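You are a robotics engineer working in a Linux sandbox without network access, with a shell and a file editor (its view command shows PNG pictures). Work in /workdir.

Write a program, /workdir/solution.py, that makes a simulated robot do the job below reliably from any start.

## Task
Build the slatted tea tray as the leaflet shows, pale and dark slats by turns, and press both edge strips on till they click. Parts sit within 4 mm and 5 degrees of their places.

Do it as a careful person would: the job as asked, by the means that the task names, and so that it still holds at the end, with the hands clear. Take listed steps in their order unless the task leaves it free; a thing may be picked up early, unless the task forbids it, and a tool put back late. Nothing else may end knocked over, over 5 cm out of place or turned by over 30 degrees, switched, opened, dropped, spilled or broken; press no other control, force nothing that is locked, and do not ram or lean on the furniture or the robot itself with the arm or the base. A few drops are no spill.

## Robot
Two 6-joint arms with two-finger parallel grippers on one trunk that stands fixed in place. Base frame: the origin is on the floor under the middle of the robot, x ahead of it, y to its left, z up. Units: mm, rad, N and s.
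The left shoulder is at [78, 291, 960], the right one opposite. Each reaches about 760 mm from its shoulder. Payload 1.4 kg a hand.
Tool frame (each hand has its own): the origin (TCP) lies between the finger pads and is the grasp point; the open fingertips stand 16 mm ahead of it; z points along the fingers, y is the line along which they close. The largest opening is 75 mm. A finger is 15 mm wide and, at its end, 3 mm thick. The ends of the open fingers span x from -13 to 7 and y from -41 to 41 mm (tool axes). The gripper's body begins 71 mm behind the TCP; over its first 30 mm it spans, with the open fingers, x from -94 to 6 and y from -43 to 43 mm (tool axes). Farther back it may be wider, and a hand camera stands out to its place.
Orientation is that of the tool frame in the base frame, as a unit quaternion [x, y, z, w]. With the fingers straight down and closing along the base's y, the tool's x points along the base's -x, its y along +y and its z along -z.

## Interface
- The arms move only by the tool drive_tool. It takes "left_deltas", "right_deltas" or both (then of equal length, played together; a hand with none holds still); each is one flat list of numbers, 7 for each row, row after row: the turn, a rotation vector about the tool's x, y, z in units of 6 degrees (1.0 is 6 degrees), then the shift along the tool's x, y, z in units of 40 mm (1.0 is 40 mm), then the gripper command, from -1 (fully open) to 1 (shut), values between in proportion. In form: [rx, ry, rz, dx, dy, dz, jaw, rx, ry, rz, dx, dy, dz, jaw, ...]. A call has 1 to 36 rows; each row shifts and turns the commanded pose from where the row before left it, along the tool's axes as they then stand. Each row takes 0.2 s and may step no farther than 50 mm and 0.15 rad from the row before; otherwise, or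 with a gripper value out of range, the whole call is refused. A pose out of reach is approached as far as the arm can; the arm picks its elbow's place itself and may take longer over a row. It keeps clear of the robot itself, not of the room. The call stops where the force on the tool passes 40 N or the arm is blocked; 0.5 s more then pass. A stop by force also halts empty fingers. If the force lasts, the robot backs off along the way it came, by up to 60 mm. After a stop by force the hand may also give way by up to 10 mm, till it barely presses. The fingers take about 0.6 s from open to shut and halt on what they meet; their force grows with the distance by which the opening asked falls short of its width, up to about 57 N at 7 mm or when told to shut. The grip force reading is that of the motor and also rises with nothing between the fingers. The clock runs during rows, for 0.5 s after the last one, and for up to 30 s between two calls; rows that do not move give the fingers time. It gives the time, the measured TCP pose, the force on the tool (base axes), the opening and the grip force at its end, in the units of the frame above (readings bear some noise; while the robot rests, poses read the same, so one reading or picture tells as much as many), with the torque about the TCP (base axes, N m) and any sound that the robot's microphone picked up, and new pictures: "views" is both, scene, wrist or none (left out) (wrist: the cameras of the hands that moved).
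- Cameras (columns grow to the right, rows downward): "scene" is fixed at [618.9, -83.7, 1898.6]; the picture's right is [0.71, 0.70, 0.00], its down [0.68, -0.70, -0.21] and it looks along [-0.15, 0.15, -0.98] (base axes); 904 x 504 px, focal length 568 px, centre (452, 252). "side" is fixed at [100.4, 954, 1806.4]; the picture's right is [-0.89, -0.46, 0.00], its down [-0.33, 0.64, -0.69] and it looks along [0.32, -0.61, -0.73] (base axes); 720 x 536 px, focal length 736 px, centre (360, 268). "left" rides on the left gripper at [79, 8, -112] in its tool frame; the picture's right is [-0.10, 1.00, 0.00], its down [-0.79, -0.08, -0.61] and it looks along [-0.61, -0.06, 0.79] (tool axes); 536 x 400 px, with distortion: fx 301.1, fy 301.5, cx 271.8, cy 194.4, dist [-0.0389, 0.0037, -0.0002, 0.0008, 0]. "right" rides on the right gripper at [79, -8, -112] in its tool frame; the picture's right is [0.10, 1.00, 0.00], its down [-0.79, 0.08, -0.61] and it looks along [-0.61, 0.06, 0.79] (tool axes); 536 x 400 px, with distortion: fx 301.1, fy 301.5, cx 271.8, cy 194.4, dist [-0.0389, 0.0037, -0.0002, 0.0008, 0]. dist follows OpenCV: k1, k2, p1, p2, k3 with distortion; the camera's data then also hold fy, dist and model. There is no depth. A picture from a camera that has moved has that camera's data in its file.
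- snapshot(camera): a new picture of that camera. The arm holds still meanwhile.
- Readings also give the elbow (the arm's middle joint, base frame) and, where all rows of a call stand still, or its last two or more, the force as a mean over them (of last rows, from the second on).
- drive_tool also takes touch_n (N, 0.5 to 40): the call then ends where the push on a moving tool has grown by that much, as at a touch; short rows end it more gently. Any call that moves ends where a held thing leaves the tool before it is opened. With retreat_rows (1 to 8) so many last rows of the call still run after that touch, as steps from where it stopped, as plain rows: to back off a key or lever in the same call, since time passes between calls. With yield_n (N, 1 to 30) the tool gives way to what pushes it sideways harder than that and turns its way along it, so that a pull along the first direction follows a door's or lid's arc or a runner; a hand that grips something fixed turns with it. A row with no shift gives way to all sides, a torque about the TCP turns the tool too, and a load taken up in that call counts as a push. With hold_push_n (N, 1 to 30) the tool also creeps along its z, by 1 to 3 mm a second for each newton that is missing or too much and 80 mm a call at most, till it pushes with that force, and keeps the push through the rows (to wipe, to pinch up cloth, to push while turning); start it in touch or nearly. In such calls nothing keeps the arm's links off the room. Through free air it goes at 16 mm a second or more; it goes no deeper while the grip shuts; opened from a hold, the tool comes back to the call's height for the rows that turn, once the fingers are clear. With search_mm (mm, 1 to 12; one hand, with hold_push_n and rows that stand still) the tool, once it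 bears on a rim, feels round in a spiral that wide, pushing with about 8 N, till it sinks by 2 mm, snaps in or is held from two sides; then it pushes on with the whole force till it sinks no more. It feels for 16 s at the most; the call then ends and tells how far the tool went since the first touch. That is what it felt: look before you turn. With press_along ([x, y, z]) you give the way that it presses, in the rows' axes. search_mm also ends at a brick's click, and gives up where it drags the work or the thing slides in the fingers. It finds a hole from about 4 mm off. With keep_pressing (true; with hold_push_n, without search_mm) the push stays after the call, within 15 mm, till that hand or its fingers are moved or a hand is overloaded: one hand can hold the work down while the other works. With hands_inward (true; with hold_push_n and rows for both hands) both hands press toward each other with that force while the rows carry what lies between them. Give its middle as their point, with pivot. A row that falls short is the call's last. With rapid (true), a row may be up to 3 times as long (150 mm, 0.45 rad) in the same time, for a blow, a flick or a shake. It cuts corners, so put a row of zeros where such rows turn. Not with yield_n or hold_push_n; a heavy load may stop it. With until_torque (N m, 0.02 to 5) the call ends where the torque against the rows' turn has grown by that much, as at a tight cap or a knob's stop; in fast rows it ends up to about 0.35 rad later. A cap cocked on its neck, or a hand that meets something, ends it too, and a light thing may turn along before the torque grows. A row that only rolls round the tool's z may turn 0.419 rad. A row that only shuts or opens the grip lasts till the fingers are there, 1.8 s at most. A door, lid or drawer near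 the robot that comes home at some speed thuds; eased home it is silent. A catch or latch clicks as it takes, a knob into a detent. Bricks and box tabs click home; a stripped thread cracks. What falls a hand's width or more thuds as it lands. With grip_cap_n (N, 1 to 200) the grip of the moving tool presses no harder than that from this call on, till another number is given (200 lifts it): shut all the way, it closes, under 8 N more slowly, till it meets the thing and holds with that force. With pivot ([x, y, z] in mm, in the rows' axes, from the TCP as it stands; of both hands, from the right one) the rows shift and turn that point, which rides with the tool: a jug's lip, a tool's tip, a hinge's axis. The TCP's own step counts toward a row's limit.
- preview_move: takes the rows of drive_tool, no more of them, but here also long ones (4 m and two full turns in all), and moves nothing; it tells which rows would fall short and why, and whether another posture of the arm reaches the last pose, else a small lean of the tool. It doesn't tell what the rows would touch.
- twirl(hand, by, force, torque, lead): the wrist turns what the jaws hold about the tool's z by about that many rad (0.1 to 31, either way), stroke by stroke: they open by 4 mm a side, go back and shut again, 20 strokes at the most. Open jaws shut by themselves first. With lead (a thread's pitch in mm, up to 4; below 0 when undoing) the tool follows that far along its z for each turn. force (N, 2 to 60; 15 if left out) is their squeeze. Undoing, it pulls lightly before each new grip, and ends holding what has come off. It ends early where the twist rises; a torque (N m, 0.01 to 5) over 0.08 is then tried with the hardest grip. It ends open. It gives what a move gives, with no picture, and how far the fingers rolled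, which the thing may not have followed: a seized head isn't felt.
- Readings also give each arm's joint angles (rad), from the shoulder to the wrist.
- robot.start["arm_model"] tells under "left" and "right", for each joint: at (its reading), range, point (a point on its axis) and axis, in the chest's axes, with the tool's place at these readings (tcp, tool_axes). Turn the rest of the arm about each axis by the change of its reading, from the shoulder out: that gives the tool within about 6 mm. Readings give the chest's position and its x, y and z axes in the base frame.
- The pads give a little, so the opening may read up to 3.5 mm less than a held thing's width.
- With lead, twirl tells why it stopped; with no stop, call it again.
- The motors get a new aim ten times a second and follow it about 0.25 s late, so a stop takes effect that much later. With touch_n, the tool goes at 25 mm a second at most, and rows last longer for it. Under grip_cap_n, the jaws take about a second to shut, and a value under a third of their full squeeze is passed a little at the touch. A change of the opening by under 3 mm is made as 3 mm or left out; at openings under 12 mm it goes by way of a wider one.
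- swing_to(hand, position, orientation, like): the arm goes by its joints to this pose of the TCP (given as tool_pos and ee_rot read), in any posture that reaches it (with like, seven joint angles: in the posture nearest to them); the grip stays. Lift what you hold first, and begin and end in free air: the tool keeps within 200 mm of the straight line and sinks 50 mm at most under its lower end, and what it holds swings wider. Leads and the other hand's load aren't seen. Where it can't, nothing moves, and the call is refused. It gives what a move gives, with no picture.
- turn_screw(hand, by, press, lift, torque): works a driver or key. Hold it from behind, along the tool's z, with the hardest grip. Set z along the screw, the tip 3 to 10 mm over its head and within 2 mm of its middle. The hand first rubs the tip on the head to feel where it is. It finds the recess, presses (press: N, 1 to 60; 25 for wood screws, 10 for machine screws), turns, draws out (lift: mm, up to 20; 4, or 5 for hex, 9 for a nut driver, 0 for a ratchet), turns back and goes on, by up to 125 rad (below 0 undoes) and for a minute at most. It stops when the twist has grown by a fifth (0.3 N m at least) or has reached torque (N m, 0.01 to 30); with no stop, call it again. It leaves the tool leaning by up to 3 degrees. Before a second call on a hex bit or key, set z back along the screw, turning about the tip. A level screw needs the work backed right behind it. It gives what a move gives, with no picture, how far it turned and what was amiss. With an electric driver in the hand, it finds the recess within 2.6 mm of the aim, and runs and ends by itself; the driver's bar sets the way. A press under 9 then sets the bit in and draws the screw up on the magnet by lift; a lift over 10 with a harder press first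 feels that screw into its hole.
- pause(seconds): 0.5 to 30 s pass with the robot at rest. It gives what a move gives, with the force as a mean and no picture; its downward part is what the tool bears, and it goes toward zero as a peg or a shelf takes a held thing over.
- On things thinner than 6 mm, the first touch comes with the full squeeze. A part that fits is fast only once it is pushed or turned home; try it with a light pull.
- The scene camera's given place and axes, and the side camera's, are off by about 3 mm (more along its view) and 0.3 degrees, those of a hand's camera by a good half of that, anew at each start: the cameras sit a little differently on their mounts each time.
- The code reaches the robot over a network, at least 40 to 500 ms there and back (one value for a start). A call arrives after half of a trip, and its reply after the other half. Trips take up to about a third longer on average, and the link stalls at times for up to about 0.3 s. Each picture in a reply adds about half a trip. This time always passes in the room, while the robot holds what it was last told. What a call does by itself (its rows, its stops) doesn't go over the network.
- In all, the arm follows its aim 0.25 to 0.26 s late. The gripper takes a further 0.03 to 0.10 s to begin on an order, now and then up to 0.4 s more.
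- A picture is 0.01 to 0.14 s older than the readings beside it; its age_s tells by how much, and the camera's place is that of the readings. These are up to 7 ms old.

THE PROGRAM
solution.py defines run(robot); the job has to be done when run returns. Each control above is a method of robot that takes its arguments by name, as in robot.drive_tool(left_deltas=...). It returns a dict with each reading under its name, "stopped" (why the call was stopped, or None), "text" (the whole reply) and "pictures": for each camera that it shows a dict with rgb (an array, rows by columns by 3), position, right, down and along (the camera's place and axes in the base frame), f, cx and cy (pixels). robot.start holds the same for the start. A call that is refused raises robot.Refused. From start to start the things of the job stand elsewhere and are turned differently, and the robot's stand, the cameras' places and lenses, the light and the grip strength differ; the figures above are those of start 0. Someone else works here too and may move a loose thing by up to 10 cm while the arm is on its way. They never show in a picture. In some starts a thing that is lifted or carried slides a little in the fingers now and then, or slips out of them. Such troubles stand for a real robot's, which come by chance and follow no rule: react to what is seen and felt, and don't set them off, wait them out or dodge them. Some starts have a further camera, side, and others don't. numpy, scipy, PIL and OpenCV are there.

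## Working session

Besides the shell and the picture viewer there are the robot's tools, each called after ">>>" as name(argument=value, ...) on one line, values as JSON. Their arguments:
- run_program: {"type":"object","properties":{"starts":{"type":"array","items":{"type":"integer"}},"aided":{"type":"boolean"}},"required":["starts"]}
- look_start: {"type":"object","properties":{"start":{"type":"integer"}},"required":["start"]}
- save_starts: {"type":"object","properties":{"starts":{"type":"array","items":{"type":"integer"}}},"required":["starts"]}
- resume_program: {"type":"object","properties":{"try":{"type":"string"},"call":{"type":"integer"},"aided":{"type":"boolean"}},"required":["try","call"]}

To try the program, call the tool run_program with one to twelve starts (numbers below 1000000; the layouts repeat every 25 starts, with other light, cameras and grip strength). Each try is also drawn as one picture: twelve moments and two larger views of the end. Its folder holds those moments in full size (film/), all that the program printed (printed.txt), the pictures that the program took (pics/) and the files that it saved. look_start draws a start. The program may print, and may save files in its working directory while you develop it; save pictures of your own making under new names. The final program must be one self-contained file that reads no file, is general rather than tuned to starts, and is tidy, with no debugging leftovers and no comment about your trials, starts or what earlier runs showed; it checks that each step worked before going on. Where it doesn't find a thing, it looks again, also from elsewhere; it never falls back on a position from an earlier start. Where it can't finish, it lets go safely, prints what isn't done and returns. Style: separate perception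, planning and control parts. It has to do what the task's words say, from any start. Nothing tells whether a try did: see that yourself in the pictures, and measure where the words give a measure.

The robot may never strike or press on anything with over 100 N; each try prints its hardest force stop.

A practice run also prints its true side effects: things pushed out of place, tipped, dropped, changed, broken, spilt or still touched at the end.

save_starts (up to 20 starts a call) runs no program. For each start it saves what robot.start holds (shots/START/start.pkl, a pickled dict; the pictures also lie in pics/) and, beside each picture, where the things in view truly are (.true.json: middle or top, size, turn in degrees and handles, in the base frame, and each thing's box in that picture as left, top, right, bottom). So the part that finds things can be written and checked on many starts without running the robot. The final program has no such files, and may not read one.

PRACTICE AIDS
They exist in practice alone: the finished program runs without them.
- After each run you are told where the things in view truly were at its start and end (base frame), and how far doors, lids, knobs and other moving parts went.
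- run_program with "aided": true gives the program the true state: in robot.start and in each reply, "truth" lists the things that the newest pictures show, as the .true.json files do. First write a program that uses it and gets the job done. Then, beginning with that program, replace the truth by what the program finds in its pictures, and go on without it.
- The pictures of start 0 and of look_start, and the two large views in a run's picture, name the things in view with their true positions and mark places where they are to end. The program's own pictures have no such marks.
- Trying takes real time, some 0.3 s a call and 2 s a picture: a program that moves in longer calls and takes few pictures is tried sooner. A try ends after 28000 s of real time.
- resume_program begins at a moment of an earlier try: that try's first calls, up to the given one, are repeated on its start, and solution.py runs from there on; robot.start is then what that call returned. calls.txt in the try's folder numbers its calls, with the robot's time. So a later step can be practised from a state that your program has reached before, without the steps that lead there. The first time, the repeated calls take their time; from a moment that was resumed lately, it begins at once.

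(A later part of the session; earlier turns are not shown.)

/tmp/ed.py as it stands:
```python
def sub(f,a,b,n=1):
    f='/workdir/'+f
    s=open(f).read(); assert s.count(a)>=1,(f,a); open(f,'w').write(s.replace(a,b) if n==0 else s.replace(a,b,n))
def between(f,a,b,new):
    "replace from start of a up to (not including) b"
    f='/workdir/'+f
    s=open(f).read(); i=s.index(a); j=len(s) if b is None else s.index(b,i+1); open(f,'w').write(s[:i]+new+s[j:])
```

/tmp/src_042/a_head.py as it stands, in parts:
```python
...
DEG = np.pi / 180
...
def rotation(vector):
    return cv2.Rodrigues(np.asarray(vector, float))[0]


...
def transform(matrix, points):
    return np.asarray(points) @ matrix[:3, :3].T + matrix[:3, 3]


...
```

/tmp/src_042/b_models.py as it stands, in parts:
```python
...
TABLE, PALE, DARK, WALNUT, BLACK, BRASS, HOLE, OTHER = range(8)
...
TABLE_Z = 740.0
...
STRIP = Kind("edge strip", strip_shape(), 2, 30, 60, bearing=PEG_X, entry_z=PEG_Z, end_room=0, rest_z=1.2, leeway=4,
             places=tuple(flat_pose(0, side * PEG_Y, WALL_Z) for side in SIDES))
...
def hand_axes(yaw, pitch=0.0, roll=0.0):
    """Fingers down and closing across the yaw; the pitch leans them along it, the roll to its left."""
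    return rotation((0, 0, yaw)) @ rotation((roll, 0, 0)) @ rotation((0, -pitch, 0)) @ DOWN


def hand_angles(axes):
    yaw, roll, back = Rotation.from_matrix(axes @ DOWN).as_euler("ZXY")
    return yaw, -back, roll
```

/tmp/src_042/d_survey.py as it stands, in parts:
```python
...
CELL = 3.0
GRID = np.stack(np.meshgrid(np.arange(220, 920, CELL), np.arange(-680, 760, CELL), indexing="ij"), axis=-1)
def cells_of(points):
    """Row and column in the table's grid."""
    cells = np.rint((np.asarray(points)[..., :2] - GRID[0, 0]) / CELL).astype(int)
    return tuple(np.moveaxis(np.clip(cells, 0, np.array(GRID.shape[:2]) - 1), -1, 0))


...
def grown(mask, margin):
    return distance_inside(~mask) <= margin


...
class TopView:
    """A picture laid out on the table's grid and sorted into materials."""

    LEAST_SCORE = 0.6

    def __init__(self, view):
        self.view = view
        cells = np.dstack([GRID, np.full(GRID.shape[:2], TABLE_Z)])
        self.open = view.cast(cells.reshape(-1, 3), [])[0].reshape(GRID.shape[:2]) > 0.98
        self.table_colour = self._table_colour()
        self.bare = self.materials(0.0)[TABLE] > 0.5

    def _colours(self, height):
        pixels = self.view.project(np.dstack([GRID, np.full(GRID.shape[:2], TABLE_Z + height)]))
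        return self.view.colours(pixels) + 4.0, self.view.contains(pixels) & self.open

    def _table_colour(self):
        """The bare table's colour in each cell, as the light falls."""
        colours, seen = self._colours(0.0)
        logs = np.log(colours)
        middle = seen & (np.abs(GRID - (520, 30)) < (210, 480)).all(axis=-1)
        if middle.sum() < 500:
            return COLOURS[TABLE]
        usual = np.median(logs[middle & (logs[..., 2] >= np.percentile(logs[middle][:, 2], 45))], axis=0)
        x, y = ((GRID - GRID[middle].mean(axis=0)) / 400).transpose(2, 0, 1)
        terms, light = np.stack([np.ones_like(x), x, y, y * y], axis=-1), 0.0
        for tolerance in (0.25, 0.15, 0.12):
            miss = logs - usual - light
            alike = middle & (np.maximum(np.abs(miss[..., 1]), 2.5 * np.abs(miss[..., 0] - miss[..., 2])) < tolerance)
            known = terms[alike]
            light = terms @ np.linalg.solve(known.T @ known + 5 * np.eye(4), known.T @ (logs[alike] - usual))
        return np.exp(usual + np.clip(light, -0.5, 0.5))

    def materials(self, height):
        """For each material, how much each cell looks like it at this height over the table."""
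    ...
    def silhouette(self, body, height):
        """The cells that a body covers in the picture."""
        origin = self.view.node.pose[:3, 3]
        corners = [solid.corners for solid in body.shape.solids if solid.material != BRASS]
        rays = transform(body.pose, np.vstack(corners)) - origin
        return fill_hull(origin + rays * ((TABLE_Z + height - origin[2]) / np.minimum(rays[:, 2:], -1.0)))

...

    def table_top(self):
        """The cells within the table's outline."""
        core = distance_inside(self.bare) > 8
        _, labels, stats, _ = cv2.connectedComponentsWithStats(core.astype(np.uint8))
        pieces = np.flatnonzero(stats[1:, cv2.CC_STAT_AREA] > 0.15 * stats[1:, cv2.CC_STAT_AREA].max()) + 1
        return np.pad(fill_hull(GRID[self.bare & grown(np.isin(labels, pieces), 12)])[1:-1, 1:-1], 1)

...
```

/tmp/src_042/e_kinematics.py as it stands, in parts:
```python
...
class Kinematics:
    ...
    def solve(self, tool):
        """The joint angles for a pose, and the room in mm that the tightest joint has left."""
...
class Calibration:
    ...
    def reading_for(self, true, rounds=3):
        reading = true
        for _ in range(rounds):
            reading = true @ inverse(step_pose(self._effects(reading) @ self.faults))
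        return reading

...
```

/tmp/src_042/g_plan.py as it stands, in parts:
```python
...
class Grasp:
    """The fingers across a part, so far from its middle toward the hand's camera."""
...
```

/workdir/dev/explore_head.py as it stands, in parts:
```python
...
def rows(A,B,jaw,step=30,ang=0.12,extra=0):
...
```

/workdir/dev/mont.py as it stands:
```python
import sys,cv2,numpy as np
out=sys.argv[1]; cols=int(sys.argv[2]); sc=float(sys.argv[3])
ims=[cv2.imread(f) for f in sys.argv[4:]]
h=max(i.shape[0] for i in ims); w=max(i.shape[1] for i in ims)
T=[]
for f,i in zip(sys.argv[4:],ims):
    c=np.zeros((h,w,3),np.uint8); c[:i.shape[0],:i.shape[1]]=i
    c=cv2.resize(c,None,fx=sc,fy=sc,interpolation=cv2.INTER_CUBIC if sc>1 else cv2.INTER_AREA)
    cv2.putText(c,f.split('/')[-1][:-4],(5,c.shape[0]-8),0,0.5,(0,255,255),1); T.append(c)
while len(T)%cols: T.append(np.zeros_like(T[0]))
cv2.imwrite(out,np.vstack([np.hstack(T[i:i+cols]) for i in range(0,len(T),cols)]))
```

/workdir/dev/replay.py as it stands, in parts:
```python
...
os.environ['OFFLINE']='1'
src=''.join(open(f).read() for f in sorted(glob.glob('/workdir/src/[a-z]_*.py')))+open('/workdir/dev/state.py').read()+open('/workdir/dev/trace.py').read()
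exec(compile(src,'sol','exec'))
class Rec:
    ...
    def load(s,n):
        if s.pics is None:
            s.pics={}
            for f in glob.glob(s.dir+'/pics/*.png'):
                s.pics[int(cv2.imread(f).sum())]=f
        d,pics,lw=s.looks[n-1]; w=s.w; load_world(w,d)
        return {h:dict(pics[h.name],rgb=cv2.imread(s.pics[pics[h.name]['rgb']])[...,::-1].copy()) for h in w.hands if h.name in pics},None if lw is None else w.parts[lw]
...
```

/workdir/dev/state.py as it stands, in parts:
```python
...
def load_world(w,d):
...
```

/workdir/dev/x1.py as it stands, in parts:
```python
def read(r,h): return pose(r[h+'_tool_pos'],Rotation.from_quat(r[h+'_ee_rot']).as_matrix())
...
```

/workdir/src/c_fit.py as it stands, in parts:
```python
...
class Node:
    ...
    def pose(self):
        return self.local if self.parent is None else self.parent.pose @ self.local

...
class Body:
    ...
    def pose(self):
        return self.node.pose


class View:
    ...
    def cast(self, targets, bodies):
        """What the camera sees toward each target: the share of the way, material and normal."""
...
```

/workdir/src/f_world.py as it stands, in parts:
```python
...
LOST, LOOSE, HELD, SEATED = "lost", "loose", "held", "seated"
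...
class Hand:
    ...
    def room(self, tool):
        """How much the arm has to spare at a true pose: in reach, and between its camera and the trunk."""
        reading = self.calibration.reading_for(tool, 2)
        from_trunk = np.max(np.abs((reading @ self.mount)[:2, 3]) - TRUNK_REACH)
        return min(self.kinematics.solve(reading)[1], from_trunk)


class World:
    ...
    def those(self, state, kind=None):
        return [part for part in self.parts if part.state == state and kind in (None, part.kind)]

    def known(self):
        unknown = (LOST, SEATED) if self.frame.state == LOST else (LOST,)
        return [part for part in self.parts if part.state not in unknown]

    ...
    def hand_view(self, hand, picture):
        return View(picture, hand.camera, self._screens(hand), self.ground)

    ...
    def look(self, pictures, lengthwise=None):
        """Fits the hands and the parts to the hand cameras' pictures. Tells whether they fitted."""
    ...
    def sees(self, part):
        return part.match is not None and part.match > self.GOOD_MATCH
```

```bash
cd /workdir && n=0; for r in runs/0*_start*; do [ -f $r/printed.txt ] || continue; if grep -q "The tray is built\|Not done" $r/printed.txt; then n=$((n+1)); if grep -q "slipped out" $r/printed.txt; then echo "${r#runs/}: $(grep -o 'the [a-z ]* slipped' $r/printed.txt | tr '\n' ';') -> $(grep 'built\|Not done' $r/printed.txt | cut -c1-60)"; fi; fi; done; echo $n whole runs; cat src/e_kinematics.py | sed -n 1,100p; sed -n 90,108p src/b_models.py; sed -n 40,62p src/b_models.py
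```

```text
032_start39: the edge strip slipped;the edge strip slipped; -> Not done: 1 x drip pan not in place; 2 x bearer not in place
032_start41: the dark slat slipped; -> The tray is built.
032_start44: the dark slat slipped; -> The tray is built.
033_start28: the edge strip slipped; -> The tray is built.
033_start43: the edge strip slipped; -> The tray is built.
035_start37: the edge strip slipped; -> The tray is built.
035_start49: the edge strip slipped; -> The tray is built.
037_start42: the edge strip slipped; -> The tray is built.
037_start52: the edge strip slipped;the edge strip slipped; -> The tray is built.
037_start57: the bearer slipped; -> The tray is built.
042_start101: the drip pan slipped; -> The tray is built.
042_start103: the edge strip slipped; -> The tray is built.
042_start119: the edge strip slipped; -> The tray is built.
044_start132: the bearer slipped; -> The tray is built.
044_start133: the edge strip slipped;the pale slat slipped; -> Not done: 1 x edge strip not in place; edge strip not clicke
044_start134: the edge strip slipped; -> The tray is built.
67 whole runs


# ======================================================================================
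# Planning: an arm's kinematics, and how far its hand truly lies from its readings
# ======================================================================================

def angle_about(axis, start, end):
    return np.arctan2(np.linalg.det([axis, start, end]), start @ end - (axis @ start) * (axis @ end))


class Kinematics:
    """A base swing, three parallel joints and a two-joint wrist, from the robot's own arm model."""

    def __init__(self, model, chest):
        used = [k for k, axis in enumerate(model["axis"]) if np.any(axis)]
        self.at, self.limits = np.array(model["at"])[used], np.array(model["range"])[used]
        self.axes, self.points = unit(np.array(model["axis"])[used]), np.array(model["point"])[used] + chest
        tool_axes = Rotation.from_matrix(np.transpose(model["tool_axes"])).as_matrix()
        self.rest = pose(np.add(model["tcp"], chest), tool_axes)
        self.wrist = self.points[5] + self.axes[5] * ((self.points[4] - self.points[5]) @ self.axes[5])
        self.base = self.points[0, :2]
        self.links = np.diff(self.points[1:4], axis=0)
        self.lengths = np.linalg.norm(self.links, axis=1)
        self.straight_elbow = self.at[2] - angle_about(self.axes[1], *self.links)

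    def solve(self, tool):
        """The joint angles for a pose, and the room in mm that the tightest joint has left."""
        base, shoulder, _, wrist_hinge = self.points[:4]
        swing_axis, hinge, _, _, side_axis, roll_axis = self.axes
        move = tool @ inverse(self.rest)
        wrist = transform(move, self.wrist) - base
        swing = angle_about(swing_axis, self.wrist - base, wrist)
        back = rotation(-swing * swing_axis)
        turned = back @ move[:3, :3]
        side = np.arcsin(np.clip(hinge @ turned @ roll_axis, -1, 1)) - np.arcsin(hinge @ roll_axis)
        side *= np.sign(np.linalg.det([hinge, side_axis, roll_axis]))
        sideways = rotation(side * side_axis)
        tilt = angle_about(hinge, sideways @ roll_axis, turned @ roll_axis)
        tilted = rotation(tilt * hinge)
        roll = angle_about(roll_axis, side_axis, (tilted @ sideways).T @ turned @ side_axis)
        span = base + back @ wrist - tilted @ (self.wrist - wrist_hinge) - shoulder
        cosine = (span @ span - self.lengths @ self.lengths) / (2 * self.lengths.prod())
        bend = np.arccos(np.clip(cosine, -1, 1)) - angle_about(hinge, *self.links)
        lift = angle_about(hinge, self.links[0] + rotation(bend * hinge) @ self.links[1], span)
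        joints = wrap(self.at + (swing, lift, bend, tilt - lift - bend, side, roll))
        to_limits = min((joints - self.limits[:, 0]).min(), (self.limits[:, 1] - joints).min())
        return joints, min(self.lengths.sum() - np.linalg.norm(span), 100 * (to_limits - 0.1))

    def frames(self, joints):
        """The joints' axes and points at these angles."""
        move, axes, points = np.eye(4), [], []
        for axis, point, angle in zip(self.axes, self.points, joints - self.at):
            axes.append(move[:3, :3] @ axis)
            points.append(transform(move, point))
            turn = rotation(angle * axis)
            move = move @ pose(point - turn @ point, turn)
        return np.array(axes), np.array(points)

    def polar(self, tool):
        """A pose as heading, radius and height about the arm's base, and the hand's three angles."""
        x, y = tool[:2, 3] - self.base
        heading, (yaw, pitch, roll) = np.arctan2(y, x), hand_angles(tool[:3, :3])
        return np.array([heading, np.hypot(x, y), tool[2, 3], wrap(yaw - heading), pitch, roll])

    def from_polar(self, heading, radius, z, yaw, pitch=0.0, roll=0.0):
        position = np.r_[self.base + radius * np.array([np.cos(heading), np.sin(heading)]), z]
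        return pose(position, hand_axes(heading + yaw, pitch, roll))

    def within_reach(self, tool, room):
        """The pose itself, or the nearest in or out along the radius that leaves this room, or else any."""
        outward = np.r_[unit(tool[:2, 3] - self.base), 0]
        for least, shift in itertools.product((room, 0.5, -8, -15), sorted(np.arange(-200, 100, 2.0), key=abs)):
            if self.solve(shifted(tool, shift * outward))[1] >= least:
                return shifted(tool, shift * outward)
        return None


class Calibration:
    """Learns the true tool pose from the hand camera: a Kalman filter over the arm's faults.

    These are the joints' offsets, scales and play, the seat of the base and of the tool, and a
    remainder that holds only near the place where it was seen.
    """

    REMAINDER = spread(1.0, 0.25)
    PER_LOOK = spread(0.6, 0.15)

    def __init__(self, kinematics, reading):
        self.kinematics, self.reading = kinematics, reading
        sigma = np.r_[np.repeat((2.5, 0.7), 6) * DEG, np.array([0.15, 0.03, 0.08, 0.05, 0.08, 0.1]) * DEG,
                      spread(10, 1), spread(3, 1.5), self.REMAINDER]
        self.faults, self.covariance = np.zeros(len(sigma)), np.diag(sigma ** 2)
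        self.play = np.zeros(6)

    def follow(self, reading):
        """Notes that the arm has moved."""
        turned = self.kinematics.solve(reading)[0] - self.kinematics.solve(self.reading)[0]
        self.play = np.clip(self.play + turned / (0.2 * DEG), -1, 1)
        travel = np.linalg.norm(step_between(self.reading, reading) * np.repeat((1, 200), 3))
        keep = np.ones(len(self.faults))
    def material(self):
        return self.shape.solids[0].material


def slat_kind(name, material, notches):
    places = tuple(flat_pose(notch * NOTCH_PITCH, 0, POCKET_Z + NOTCH_Z, 90 * DEG) for notch in notches)
    return Kind(name, slat_shape(material), len(places), 24, 20, bearing=69.5, places=places)


FRAME = Kind("frame", frame_shape(), 1)
PAN = Kind("drip pan", pan_shape(), 1, 10, 24, tips_z=3, most_pitch=35 * DEG, bearing=134, entry_z=WALL_Z - 19.5,
           leeway=19, places=(flat_pose(0, 0, FLOOR_Z),))
BEARER = Kind("bearer", bearer_shape(), 2, 12, 56, bearing=143, end_room=2.0, leeway=7,
              places=tuple(flat_pose(0, side * POCKET_Y, POCKET_Z) for side in SIDES))
PALE_SLAT = slat_kind("pale slat", PALE, (-3, -1, 1, 3))
DARK_SLAT = slat_kind("dark slat", DARK, (-2, 0, 2))
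STRIP = Kind("edge strip", strip_shape(), 2, 30, 60, bearing=PEG_X, entry_z=PEG_Z, end_room=0, rest_z=1.2, leeway=4,
             places=tuple(flat_pose(0, side * PEG_Y, WALL_Z) for side in SIDES))
KINDS = (FRAME, PAN, STRIP, BEARER, PALE_SLAT, DARK_SLAT)
def pan_shape():
    """A black tub with a rib for a handle. Only its outer edges show."""
    corners = [(end * (134 - inset - a), side * (69 - inset - b), z) for end in SIDES for side in SIDES
               for inset, z in ((5, 0), (-0.2, 21.5)) for a, b in ((0, 7), (2, 2), (7, 0))]
    return Shape([Solid(corners, BLACK)], 4.0)


def bearer_shape():
    solids = [box(both_ways(143), both_ways(6), (0, NOTCH_Z), PALE)]
    for tooth in range(-4, 4):
        start, end = tooth * NOTCH_PITCH + NOTCH_HALF, (tooth + 1) * NOTCH_PITCH - NOTCH_HALF
        foot = (start if tooth > -4 else -143, end if tooth < 3 else 143)
        top = (start + 1.8 if tooth > -4 else -143, end - 1.8 if tooth < 3 else 143)
        solids.append(Solid([(x, side * 6, z) for side in SIDES
                             for span, z in ((foot, NOTCH_Z), (foot, 18), (top, 20.3)) for x in span], PALE))
    return Shape(solids, 3.0)


def slat_shape(material):
    return Shape([box(both_ways(69.5), both_ways(12), (0, 12), material)], 3.0)


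def strip_shape():
```

```bash
cd /workdir && python3 - <<'EOF'
import sys; sys.path.insert(0,'/workdir/dev')
from ed import *
sub('src/d_survey.py','''    def table_top(self):''','''    def lengthwise_miss(self, body, material, others):
        """How far along its length a lying body's colour lies from where the body is thought to be."""
        half, _, height = body.shape.high
        shifts = np.arange(-108, 109, CELL)
        along = np.arange(shifts[0] - half, shifts[-1] + half, CELL)
        maps = self.materials(height)
        taken = np.any([grown(self.silhouette(other, height), 4) for other in others] + [~self.view.ground], axis=0)
        gains = ((maps[material] - maps[TABLE]) * ~taken)[cells_of(transform(body.pose, np.outer(along, (1, 0, 0))))]
        scores = (np.abs(along - shifts[:, None]) < half) @ gains - 0.3 * np.abs(shifts) / CELL
        return shifts[scores.argmax()]

    def table_top(self):''')
EOF
cat > dev/lmiss.py <<'EOF'
# lengthwise_miss on recorded looks, as they are and with the model shifted on purpose
import sys,os,pickle,time
names=sys.argv[1:]
__name__='x'
exec(open('/workdir/dev/replay.py').read())
_p=lambda *a:None
World._accept=_acc; World.look=_lk; World._follow_slide=_fs
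for name in names:
    r=Rec(name); rows=[]; w=r.w
    for n in range(1,len(r.looks)+1):
        if r.looks[n-1][2] is None or len(r.looks[n-1][1])>1: continue
        pics,lw=r.load(n)
        if lw.state!=LOOSE: continue
        ok=w.look(pics,lw) and w.sees(lw)
        (h,p),=pics.items(); t=time.time(); top=TopView(w.hand_view(h,p)); others=[q for q in w.known() if q is not lw and q.state!=SEATED]
        keep=lw.node.local; out=[]
        for s in (0,-74,-37,-22,22,37,74):
            lw.node.local=keep@pose((s,0,0)); out.append(top.lengthwise_miss(lw,lw.kind.material,others))
            if s==0: dt=time.time()-t
        rows.append((name,n,lw.kind.name,ok,lw.match,out,dt))
    pickle.dump(rows,open('/tmp/lm_%s.pkl'%name,'wb'))
EOF
cat > /tmp/an2.py <<'EOF'
import glob,pickle,numpy as np,collections
R=sum((pickle.load(open(f,'rb')) for f in sorted(glob.glob('/tmp/lm_*.pkl'))),[])
np.set_printoptions(precision=2,suppress=True,linewidth=200)
G=collections.defaultdict(list)
for r in R:
    if r[3]: G[r[2]].append(r)
for k,v in G.items():
    m=np.abs([r[5] for r in v]); print('%-10s n=%d true |miss| pct50/90/99/100'%(k,len(v)),np.percentile(m[:,0],[50,90,99,100]),'caught(>13)',(m[:,1:]>13).mean(0),'dt %.2f'%np.mean([r[6] for r in v]))
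for r in R:
    if r[3] and abs(r[5][0])>10: print(r[0],r[1],r[2],'%.2f'%r[4],r[5][0])
EOF
ls -d runs/044_* | sed 's#runs/##' | OMP_NUM_THREADS=1 timeout 560 xargs -P 2 -n 1 python3 dev/lmiss.py 2>&1 | tail -5; python3 /tmp/an2.py
```

```text
edge strip n=162 true |miss| pct50/90/99/100 [  0.   3. 108. 108.] caught(>13) [0.99 0.99 0.96 0.9  0.87 0.83] dt 0.18
drip pan   n=25 true |miss| pct50/90/99/100 [0. 3. 3. 3.] caught(>13) [1.   1.   1.   0.6  0.6  0.72] dt 0.17
bearer     n=53 true |miss| pct50/90/99/100 [ 0.    3.   74.88 78.  ] caught(>13) [0.96 0.96 1.   1.   1.   0.96] dt 0.18
pale slat  n=102 true |miss| pct50/90/99/100 [0. 0. 3. 3.] caught(>13) [1.   1.   0.92 0.95 0.98 1.  ] dt 0.18
dark slat  n=129 true |miss| pct50/90/99/100 [ 0.  3.  9. 21.] caught(>13) [1.   0.98 0.95 0.97 0.99 1.  ] dt 0.18
044_start132 8 edge strip 0.98 -108.0
044_start132 26 edge strip 0.89 -108.0
044_start132 30 edge strip 0.97 -108.0
044_start133 10 edge strip 0.94 39.0
044_start134 26 edge strip 0.94 -108.0
044_start139 77 dark slat 1.00 -21.0
044_start142 28 edge strip 0.86 -108.0
044_start142 32 edge strip 1.00 -108.0
044_start148 21 edge strip 0.93 -108.0
044_start148 33 bearer 0.56 -72.0
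044_start148 41 bearer 0.75 -78.0
044_start148 42 bearer 0.79 -42.0
044_start148 43 bearer 0.73 -42.0
```

```bash
cd /workdir && python3 dev/mont.py /tmp/m3.png 3 0.7 runs/044_start132/look008.jpg runs/044_start132/look030.jpg runs/044_start133/look010.jpg runs/044_start134/look026.jpg runs/044_start139/look077.jpg runs/044_start148/look021.jpg
```

```text
(no output)
```

View /tmp/m3.png

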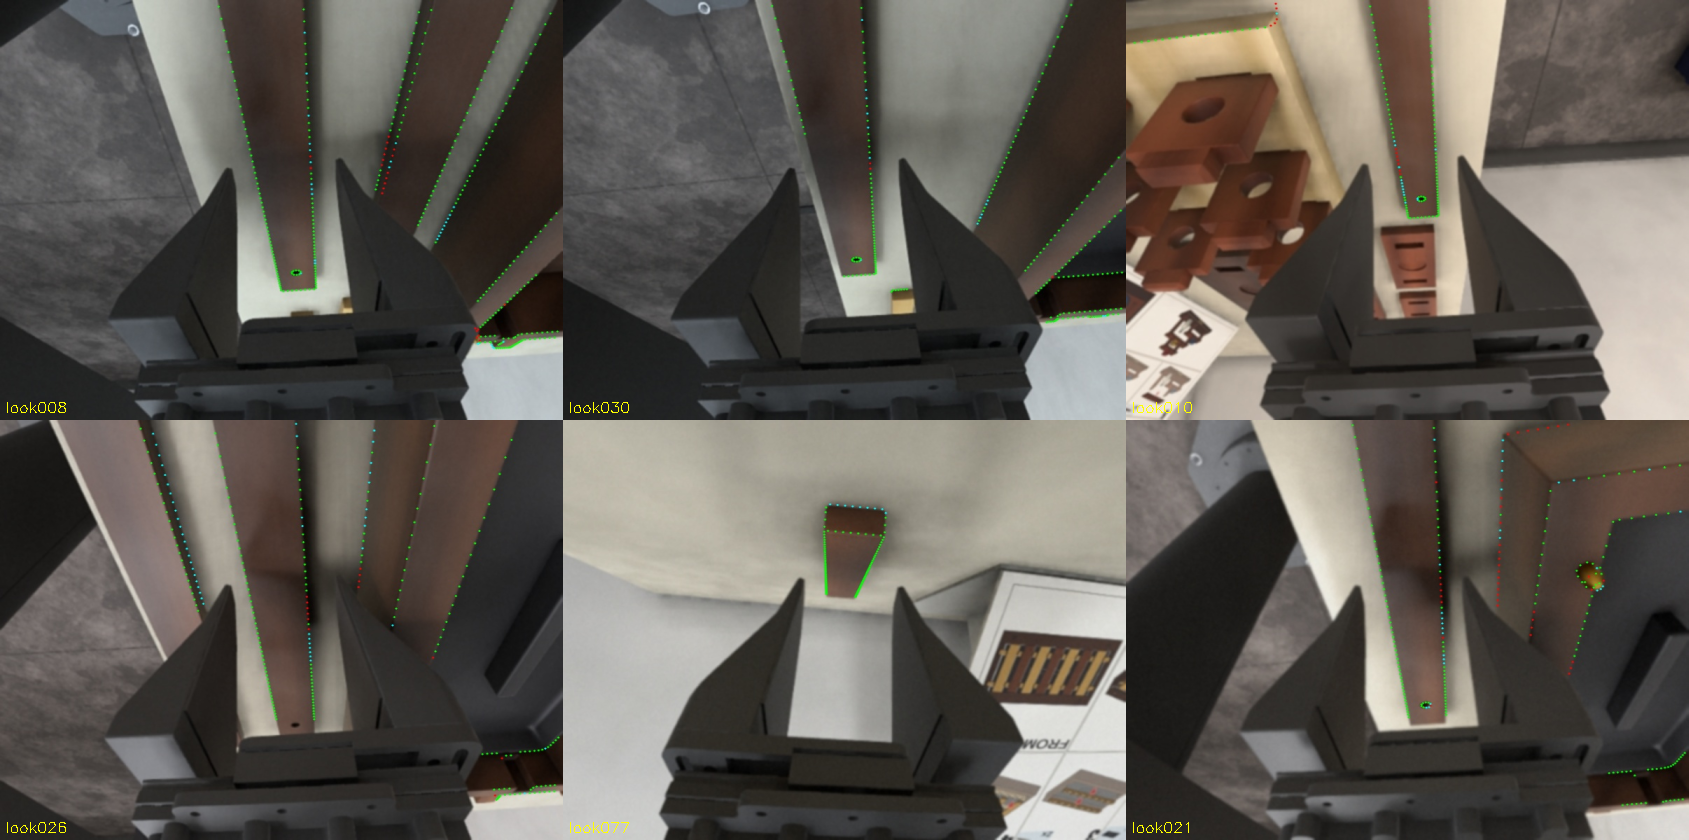

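```bash
cd /workdir && python3 - <<'EOF'
import sys; sys.path.insert(0,'/workdir/dev')
from ed import *
between('src/d_survey.py','    def lengthwise_miss(','    def table_top(self):','''    def lengthwise_miss(self, body, material, others):
        """How far along its length a lying body's colour lies from where the body is thought to be."""
        half, _, height = body.shape.high
        shifts = np.arange(-108, 109, CELL)
        along = np.arange(shifts[0] - half, shifts[-1] + half, CELL)
        line, maps = cells_of(transform(body.pose, np.outer(along, (1, 0, 0)))), self.materials(height)
        hidden = np.any([grown(self.silhouette(other, height), 4) for other in others] + [~self.view.ground], axis=0)
        end_faces = self.silhouette(body, height)[line] & (np.abs(along) > half)
        gains = (maps[material] - 2 * maps[TABLE])[line] * ~(hidden[line] | end_faces)
        scores = (np.abs(along - shifts[:, None]) < half) @ gains - 0.3 * np.abs(shifts) / CELL
        return shifts[scores.argmax()]

''')
sub('src/d_survey.py','''    """A picture laid out on the table's grid and sorted into materials."""

    LEAST_SCORE = 0.6

    def __init__(self, view):
        self.view = view
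        cells = np.dstack([GRID, np.full(GRID.shape[:2], TABLE_Z)])
        self.open = view.cast(cells.reshape(-1, 3), [])[0].reshape(GRID.shape[:2]) > 0.98
        self.table_colour = self._table_colour()
''','''    """A picture laid out on the table's grid and sorted into materials.

    Given the bodies on the table, it takes the table's colour from between them, as a close view needs.
    """

    LEAST_SCORE = 0.6

    def __init__(self, view, bodies=()):
        self.view = view
        cells = np.dstack([GRID, np.full(GRID.shape[:2], TABLE_Z)])
        self.open = view.cast(cells.reshape(-1, 3), [])[0].reshape(GRID.shape[:2]) > 0.98
        sample = np.all(np.abs(GRID - (520, 30)) < (210, 480), axis=-1)
        if bodies:
            sample = view.ground & ~grown(np.any([self.silhouette(body, 0.0) for body in bodies], axis=0), 4)
        self.table_colour = self._table_colour(sample)
''')
sub('src/d_survey.py','''    def _table_colour(self):
''','''    def _table_colour(self, sample):
''')
sub('src/d_survey.py','''        middle = seen & (np.abs(GRID - (520, 30)) < (210, 480)).all(axis=-1)
        if middle.sum() < 500:''','''        middle = seen & sample
        if middle.sum() < 150:''')
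s=open('dev/lmiss.py').read().replace("top=TopView(w.hand_view(h,p));","top=TopView(w.hand_view(h,p),w.those(LOOSE));")
open('dev/lmiss.py','w').write(s)
EOF
(ls -d runs/044_* runs/035_* runs/037_* runs/043_* | sed 's#runs/##' | OMP_NUM_THREADS=1 xargs -P 2 -n 1 python3 dev/lmiss.py > /tmp/lm.log 2>&1; python3 /tmp/an2.py >> /tmp/lm.log) &
sed -n 1,215p src/g_plan.py
```

```text
# ======================================================================================
# Planning: grasps, free spots and pushes
# ======================================================================================

HALF_TURN = flat_pose(0, 0, 0, np.pi)
CLEAR_Z = TABLE_Z + PEG_Z + 16      # over the kit's parts
HIGH_Z = TABLE_Z + 195              # over other things on the table
NEAREST_X = 418.0                   # to which the frame's middle is drawn
FAR = 1e3


def clearance(world, tool, opening, ignore=()):
    """The least distance from a hand, coming straight down to a pose, to the things round it."""
    points = transform(tool, hand_points(opening))
    if world.foreign[cells_of(points)].any():
        return -FAR
    least = transform(tool, BODY_POINTS)[:, 2].min() - TABLE_Z
    points = np.vstack([points + rise * UP for rise in (4, 25, 50)])
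    points = points[points[:, 2] < CLEAR_Z]
    for part in world.known():
        if part not in ignore and part.state != HELD and len(points):
            local = transform(inverse(part.pose), points)
            local = local[part.shape.bounds.depth(local) < 10]
            least = min(least, part.shape.depth(local).min()) if len(local) else least
    return least


def shortfall(value, enough, least):
    """A cost that grows from 0 where there is enough to 1 at the least, and is infinite below."""
    return np.inf if value < least else max(0.0, (enough - value) / (enough - least)) ** 2


@dataclass(frozen=True)
class Grasp:
    """The fingers across a part, so far from its middle toward the hand's camera."""

    hand: Hand
    kind: Kind
    offset: float
    pitch: float

    @property
    def tool(self):
        """The tool's pose in the part's frame."""
        height = self.kind.tips_z + 16 * np.cos(self.pitch) + 7 * np.sin(self.pitch)
        return pose((-self.offset - 12 * np.sin(self.pitch), 0, height), hand_axes(0, self.pitch))

    @property
    def cost(self):
        return ((self.pitch - 12 * DEG) / (22 * DEG)) ** 2 + 0.6 * (self.offset / self.kind.grip_range) ** 2


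@dataclass
class Stance:
    """A grasp at one pose of a part, with the opening that fits there."""

    grasp: Grasp
    where: np.ndarray
    opening: float
    cost: float

    @property
    def tool(self):
        return self.where @ self.grasp.tool


def usual_grasps(world, kind):
    return [Grasp(hand, kind, share * kind.grip_range, pitch) for hand in world.hands
            for share in (-0.5, 0, 0.33, 0.66, 1) for pitch in np.arange(5 * DEG, kind.most_pitch + 0.01, 5 * DEG)]


def awkward_grasps(world, kind):
    """Grasps that will do to bring a part nearer: also by its end, and with the hand leaning far."""
    end = kind.grip_range if kind is PAN else min(kind.size[0] / 2 - 12, 90)
    return [Grasp(hand, kind, share * end, pitch * DEG) for hand in world.hands
            for share in (-1, -0.6, -0.3, 0, 0.3, 0.6, 0.8, 1) for pitch in (5, 15, 25, 32, 38, 43, 47)]


def stance(world, part, grasp, where, gaps, least_room, rise=0.0):
    """The better of the two ways round to have this grasp on the part at a pose, or None."""
    options = []
    for turned in (where, where @ HALF_TURN):
        tool = turned @ grasp.tool
        if grasp.hand.kinematics.solve(tool)[1] < -25:
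            continue
        room = grasp.hand.room(tool)
        room = min(room, grasp.hand.room(shifted(tool, rise * UP))) if rise and room >= least_room else room
        for gap in gaps if room >= least_room else ():
            opening = grasp.kind.grip_width + 2 * gap
            clear = clearance(world, tool, opening, [part])
            cost = 2 * shortfall(room, 22, least_room) + shortfall(clear, 5, 1) + 0.08 * (gaps[0] - gap)
            options.append(Stance(grasp, turned, opening, cost))
            if clear > 5:
                break
    return min((option for option in options if option.cost < np.inf), key=lambda option: option.cost, default=None)


def taking(world, part, grasp, where=None):
    return stance(world, part, grasp, part.pose if where is None else where, (9, 6, 4), 9)


def setting(world, part, grasp, where, rise=0.0):
    return stance(world, part, grasp, where, (4,), 8, rise)


def place_pose(world, kind, place):
    return world.frame.pose @ kind.places[place]


def seating(world, part, grasp, place):
    rise = max(part.kind.entry_z, WALL_Z) + 5 - part.kind.places[place][2, 3]
    return setting(world, part, grasp, place_pose(world, part.kind, place), rise)


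@dataclass
class Transfer:
    """One hand takes a part and sets it down: in a place of the frame, or on the table."""

    part: Part
    take: Stance
    leave: Stance
    place: int = None

    @property
    def cost(self):
        return self.take.cost + self.leave.cost + self.take.grasp.cost


def cheapest(options):
    return min(options, key=lambda option: option.cost, default=None)


def plan_direct(world, kind, places):
    """The easiest way to bring a loose part of this kind straight into one of these places."""
    parts, options = world.those(LOOSE, kind), []
    for grasp in usual_grasps(world, kind) if parts else ():
        takes = [(part, take) for part in parts for take in [taking(world, part, grasp)] if take]
        for place in places if takes else ():
            leave = seating(world, parts[0], grasp, place)
            options += [Transfer(part, take, leave, place) for part, take in takes if leave]
    return cheapest(options)


def plan_move(world, part, where):
    """The easiest way to lay a part at a pose on the table."""
    takes = (taking(world, part, grasp) for grasp in usual_grasps(world, part.kind) + awkward_grasps(world, part.kind))
    pairs = [(take, setting(world, part, take.grasp, where)) for take in takes if take]
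    return cheapest([Transfer(part, take, leave) for take, leave in pairs if leave])


def free_spots(world, part, margin, reserved=False):
    """Poses on the table where the part would lie this far from all else, and from reserved cells."""
    free = np.minimum(world.free_distance([part], reserved) - margin, distance_inside(world.table) - 12)
    spots = GRID[::6, ::6].reshape(-1, 2)
    spine = np.linspace(-0.5, 0.5, 13) * (part.kind.size[0] - part.kind.size[1])
    for yaw in np.arange(0, np.pi, 15 * DEG):
        line = spots[:, None] + np.outer(spine, (np.cos(yaw), np.sin(yaw)))
        for x, y in spots[free[cells_of(line)].min(axis=1) > part.kind.size[1] / 2]:
            yield flat_pose(x, y, TABLE_Z, yaw)


def plan_put_down(world, hand):
    """The nearest free spot where a hand can lay its load, as it holds it."""
    part = hand.load

    def effort(where):
        radius, turn = np.linalg.norm(where[:2, 3] - hand.kinematics.base), wrap(yaw_of(where) - yaw_of(part.pose))
        return ((radius - 450) / 90) ** 2 + turn ** 2 + np.linalg.norm((where - part.pose)[:2, 3]) / 200

    for margin, room, clear in ((14, 12, 4), (6, 5, 0)):
        spots = [where @ turn for where in free_spots(world, part, margin) for turn in (np.eye(4), HALF_TURN)]
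        for where in sorted(spots, key=effort)[:600]:
            tool = hand.laying(where)
            if hand.room(tool) > room and clearance(world, tool, part.kind.grip_width + 12) > clear:
                return where
    return None


def plan_relay(world, part, places, reserved=False):
    """A way to lay a part where a hand can take it on to one of the places."""
    takes = [take for grasp in awkward_grasps(world, part.kind) for take in [taking(world, part, grasp)] if take]
    takes = sorted(takes, key=lambda take: take.cost + 0.5 * take.grasp.cost)[:3]
    seats = [seating(world, part, grasp, place) for grasp in usual_grasps(world, part.kind) for place in places]
    best_by_pitch = {}
    for seat in sorted(filter(None, seats), key=lambda seat: seat.cost + seat.grasp.cost):
        best_by_pitch.setdefault(seat.grasp.pitch, seat)
    seats = list(best_by_pitch.values())
    if not takes or not seats:
        return None

    def awkwardness(where):
        total = np.linalg.norm((where - part.pose)[:2, 3]) / 400
        for grasp in (takes[0].grasp, seats[0].grasp):
            out = where[:2, 3] - grasp.hand.kinematics.base
            total += ((np.linalg.norm(out) - 450) / 90) ** 2 + 0.3 * np.sin(yaw_of(where) - np.arctan2(*out[::-1])) ** 2
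        return total

    options = []
    for where in sorted(free_spots(world, part, 22, reserved), key=awkwardness)[:400]:
        again = ((taking(world, part, seat.grasp, where), seat) for seat in seats)
        onward = min((Transfer(part, take, seat).cost for take, seat in again if take), default=None)
        for take in takes if onward is not None else ():
            leave = setting(world, part, take.grasp, where)
            if leave:
                options.append((leave.cost + onward + take.cost + 0.02 * len(options), Transfer(part, take, leave)))
                break
        if len(options) >= 20:
            break
    return min(options, key=lambda option: option[0])[1] if options else None


class Fitting:
    """The way of a held part into a place, told by how far its two bearing points lie from theirs.
```

```bash
cd /workdir && grep -n "def hand_axes" -A14 src/a_head.py; grep -n "TRUNK_REACH\|^TIP" src/*.py | head -3; cat > /tmp/ho.py <<'EOF'
import sys
__name__='x'
exec(open('/workdir/dev/replay.py').read())
r=Rec('044_start133'); w=r.w; load_world(w,r.end)
L,R=w.hands
print(L.kinematics.limits/DEG)
FLIP=pose((0,0,12),rotation((np.pi,0,0)))
for G,T in ((L,R),(R,L)):
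  for x in (330,360,390,420,450):
    for z in (1000,):
      for p1,p2 in ((5,5),(15,5)):
        g1,g2=Grasp(G,STRIP,30,p1*DEG),Grasp(T,STRIP,-25,p2*DEG)
        where=pose((x,0,z),hand_axes(-G.side*90*DEG,90*DEG)@hand_axes(0,0).T)
        a,b=where@g1.tool,where@FLIP@g2.tool
        back=pose((0,0,-70))
        print(G.name,x,z,p1,'room %.0f %.0f %.0f %.0f'%(G.room(a),G.room(a@back),T.room(b),T.room(b@back)),G.kinematics.solve(a)[0]/DEG,T.kinematics.solve(b)[0]/DEG,np.array(hand_angles(a[:3,:3]))/DEG,np.array(hand_angles(b[:3,:3]))/DEG, 'corr',(G.calibration.reading_for(a)-a)[:3,3])
EOF
OMP_NUM_THREADS=1 python3 /tmp/ho.py
```

```text
src/b_models.py:116:TIP = np.array([0.0, 0.0, 16.0])
src/b_models.py:117:TRUNK_REACH = (190.0, 230.0)        # a hand's camera meets the trunk within this x and y
src/f_world.py:119:        from_trunk = np.max(np.abs((reading @ self.mount)[:2, 3]) - TRUNK_REACH)
[[-148.  173.]
 [ -88.  118.]
 [   2.  175.]
 [ -88.   88.]
 [   2.  178.]
 [-118.  118.]]
left 330 1000 5 room -14 -64 11 -21 [ 22.8  19.8 147.8 -90.3  23.3  11.7] [ 24.9   7.1 143.4 -72.2  25.4  10.6] [-90.  95.   0.] [90. 95. -0.] corr [-10.5  10.3  -1.5]
left 330 1000 15 room -81 -141 11 -21 [  22.2   37.2  144.8 -127.3   26.6   32.4] [ 24.9   7.1 143.4 -72.2  25.4  10.6] [-90. 105.   0.] [90. 95. -0.] corr [-8.9  9.8 -3.3]
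left 360 1000 5 room -12 -62 11 -24 [ 20.7  23.9 141.  -88.8  21.3  13. ] [ 22.7  12.5 137.  -72.3  23.2  11.8] [-90.  95.   0.] [90. 95. -0.] corr [-10.5  10.8  -1.5]
left 360 1000 15 room -77 -133 11 -24 [  20.2   39.9  137.3 -125.    24.9   35.2] [ 22.7  12.5 137.  -72.3  23.2  11.8] [-90. 105.   0.] [90. 95. -0.] corr [-8.7 10.2 -3.4]
left 390 1000 5 room -8 -59 11 -25 [ 19.   28.  133.8 -86.9  19.6  14.2] [ 20.8  17.7 130.2 -71.8  21.4  12.9] [-90.  95.   0.] [90. 95. -0.] corr [-10.4  11.3  -1.6]
left 390 1000 15 room -73 -126 11 -25 [  18.5   42.9  129.5 -122.7   23.6   37.8] [ 20.8  17.7 130.2 -71.8  21.4  12.9] [-90. 105.   0.] [90. 95. -0.] corr [-8.6 10.7 -3.5]
left 420 1000 5 room -5 -55 12 -24 [ 17.5  32.2 126.3 -84.7  18.2  15.4] [ 19.2  22.8 123.  -70.7  19.8  14. ] [-90.  95.   0.] [90. 95. -0.] corr [-10.4  11.8  -1.6]
left 420 1000 15 room -68 -119 12 -24 [  17.    46.2  121.4 -120.    22.5   40.2] [ 19.2  22.8 123.  -70.7  19.8  14. ] [-90. 105.   0.] [90. 95. -0.] corr [-8.4 11.2 -3.5]
left 450 1000 5 room -1 -51 15 -23 [ 16.2  36.5 118.3 -82.2  16.9  16.7] [ 17.8  28.  115.2 -69.1  18.5  15.2] [-90.  95.   0.] [90. 95. -0.] corr [-10.4  12.2  -1.6]
left 450 1000 15 room -63 -111 15 -23 [  15.8   49.9  112.7 -117.1   21.6   42.5] [ 17.8  28.  115.2 -69.1  18.5  15.2] [-90. 105.   0.] [90. 95. -0.] corr [-8.3 11.6 -3.5]
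right 330 1000 5 room -22 -65 18 -18 [ 22.8  19.8 147.8 -90.3  23.3  11.7] [ 24.9   7.1 143.5 -72.3  25.4  10.6] [90. 95. -0.] [-90.  95.   0.] corr [-14.3   4.1   7.1]
right 330 1000 15 room -84 -138 18 -18 [  22.2   37.2  144.7 -127.2   26.6   32.4] [ 24.9   7.1 143.5 -72.3  25.4  10.6] [ 90. 105.   0.] [-90.  95.   0.] corr [-15.8   3.4   6.3]
right 360 1000 5 room -19 -63 18 -20 [ 20.7  23.9 140.9 -88.7  21.3  13. ] [ 22.7  12.5 137.1 -72.3  23.2  11.8] [90. 95. -0.] [-90.  95.   0.] corr [-14.3   4.    6.6]
right 360 1000 15 room -80 -131 18 -20 [  20.2   39.8  137.3 -125.    25.    35.2] [ 22.7  12.5 137.1 -72.3  23.2  11.8] [ 90. 105.   0.] [-90.  95.   0.] corr [-15.8   3.4   5.7]
right 390 1000 5 room -16 -60 19 -21 [ 19.   28.  133.8 -86.9  19.6  14.2] [ 20.8  17.7 130.3 -71.8  21.4  12.9] [90. 95. -0.] [-90.  95.   0.] corr [-14.3   3.9   6.2]
right 390 1000 15 room -76 -124 19 -21 [  18.5   42.9  129.5 -122.6   23.6   37.8] [ 20.8  17.7 130.3 -71.8  21.4  12.9] [ 90. 105.   0.] [-90.  95.   0.] corr [-15.7   3.4   5.2]
right 420 1000 5 room -13 -57 16 -20 [ 17.5  32.2 126.3 -84.7  18.2  15.5] [ 19.2  22.8 123.  -70.7  19.8  14. ] [90. 95. -0.] [-90.  95.   0.] corr [-14.3   3.8   5.8]
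right 420 1000 15 room -71 -118 16 -20 [  17.    46.2  121.4 -120.    22.5   40.2] [ 19.2  22.8 123.  -70.7  19.8  14. ] [ 90. 105.   0.] [-90.  95.   0.] corr [-15.7   3.3   4.8]
right 450 1000 5 room -9 -53 14 -19 [ 16.2  36.5 118.3 -82.2  17.   16.7] [ 17.8  27.9 115.3 -69.2  18.5  15.2] [90. 95. -0.] [-90.  95.   0.] corr [-14.3   3.8   5.5]
right 450 1000 15 room -66 -110 14 -19 [  15.8   49.9  112.7 -117.1   21.6   42.5] [ 17.8  27.9 115.3 -69.2  18.5  15.2] [ 90. 105.   0.] [-90.  95.   0.] corr [-15.7   3.3   4.4]
```

```bash
cd /workdir && sed -n 112,150p src/b_models.py; sed -i 's/for x in (330,360,390,420,450)/for x in (360,420,480)/; s/for z in (1000,)/for z in (990,)/; s/((5,5),(15,5))/((-10,-10),(-15,-15))/; s/for G,T in ((L,R),(R,L))/for G,T in ((L,R),)/' /tmp/ho.py; OMP_NUM_THREADS=1 python3 /tmp/ho.py | tail -6 | cut -c1-130; cat /tmp/lm.log
```

```text
# ======================================================================================
# Models of the hand, in the tool frame
# ======================================================================================

TIP = np.array([0.0, 0.0, 16.0])
TRUNK_REACH = (190.0, 230.0)        # a hand's camera meets the trunk within this x and y
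FINGER_SECTIONS = ((16, -8, 7, 3), (-15, -26, 7, 7.5), (-55, -54, 7, 23), (-72, -66, 7, 23))


def finger_shape(side, margin):
    """A finger whose pad lies in the plane y = 0. A section is its z, back, front and thickness."""
    rims = [[(x, side * y, z + margin) for x in (back - margin, front + margin) for y in (-margin, thick + margin)]
            for z, back, front, thick in FINGER_SECTIONS]
    return Shape([Solid(lower + upper, OTHER) for lower, upper in zip(rims, rims[1:])])


FINGERS = {side: finger_shape(side, 1.2) for side in SIDES}
PALM = Shape([box((-95, 8), both_ways(44), (-105, -62), OTHER), box((-78, -10), both_ways(34), (-200, -105), OTHER)])
CAMERA_MOUNT = Shape([box((62, 108), both_ways(24), (-146, -103), OTHER),
                      box((-10, 80), both_ways(14), (-160, -128), OTHER)])


BODY_POINTS = np.array([*itertools.product(np.linspace(-94, 8, 6), np.linspace(-43, 43, 5), (-71, -101)),
                        *((x, y, z) for x, z in ((68, -120), (90, -104), (108, -127)) for y in (-20, 0, 20))])


@functools.lru_cache(None)
def hand_points(opening):
    """Points all over the hand's surface, to test its clearance."""
    rims = np.array([[(x, side * (opening / 2 + y), z) for side in SIDES for x in np.linspace(back, front, 4)
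                      for y in (0, thick)] for z, back, front, thick in FINGER_SECTIONS])
    return np.vstack([np.linspace(lower, upper, 5).reshape(-1, 3) for lower, upper in zip(rims, rims[1:])]
                     + [BODY_POINTS])


DOWN = np.diag([-1.0, 1.0, -1.0])


def hand_axes(yaw, pitch=0.0, roll=0.0):
left 360 990 -10 room 25 7 34 15 [ 23.2   8.9 133.1 -28.   25.2 -22. ] [ 25.1   3.1 125.5 -16.1  26.9 -20.3] [-90.  80.   0.] [90.
left 360 990 -15 room 31 16 39 22 [ 24.5   7.2 128.4 -12.7  28.5 -29.6] [ 26.4   2.8 119.9  -1.6  30.1 -27.6] [-90.  75.   0.] [90
left 420 990 -10 room 20 6 27 12 [ 19.7  19.3 118.3 -20.   22.  -25.9] [ 21.4  14.5 111.2  -9.8  23.5 -23.9] [-90.  80.   0.] [90.
left 420 990 -15 room 26 14 33 19 [ 20.8  18.3 113.3  -4.4  25.4 -34.3] [ 22.4  14.6 105.1   5.4  26.8 -32.1] [-90.  75.   0.] [90
left 480 990 -10 room 16 4 22 9 [ 17.   30.  101.2 -10.2  19.7 -29.5] [ 18.5  26.2  94.1  -1.3  21.  -27.4] [-90.  80.   0.] [90. 
left 480 990 -15 room 23 13 28 17 [ 18.   29.7  95.5   5.7  23.3 -38.5] [ 19.5  27.   87.1  14.7  24.4 -36.2] [-90.  75.   0.] [90
```

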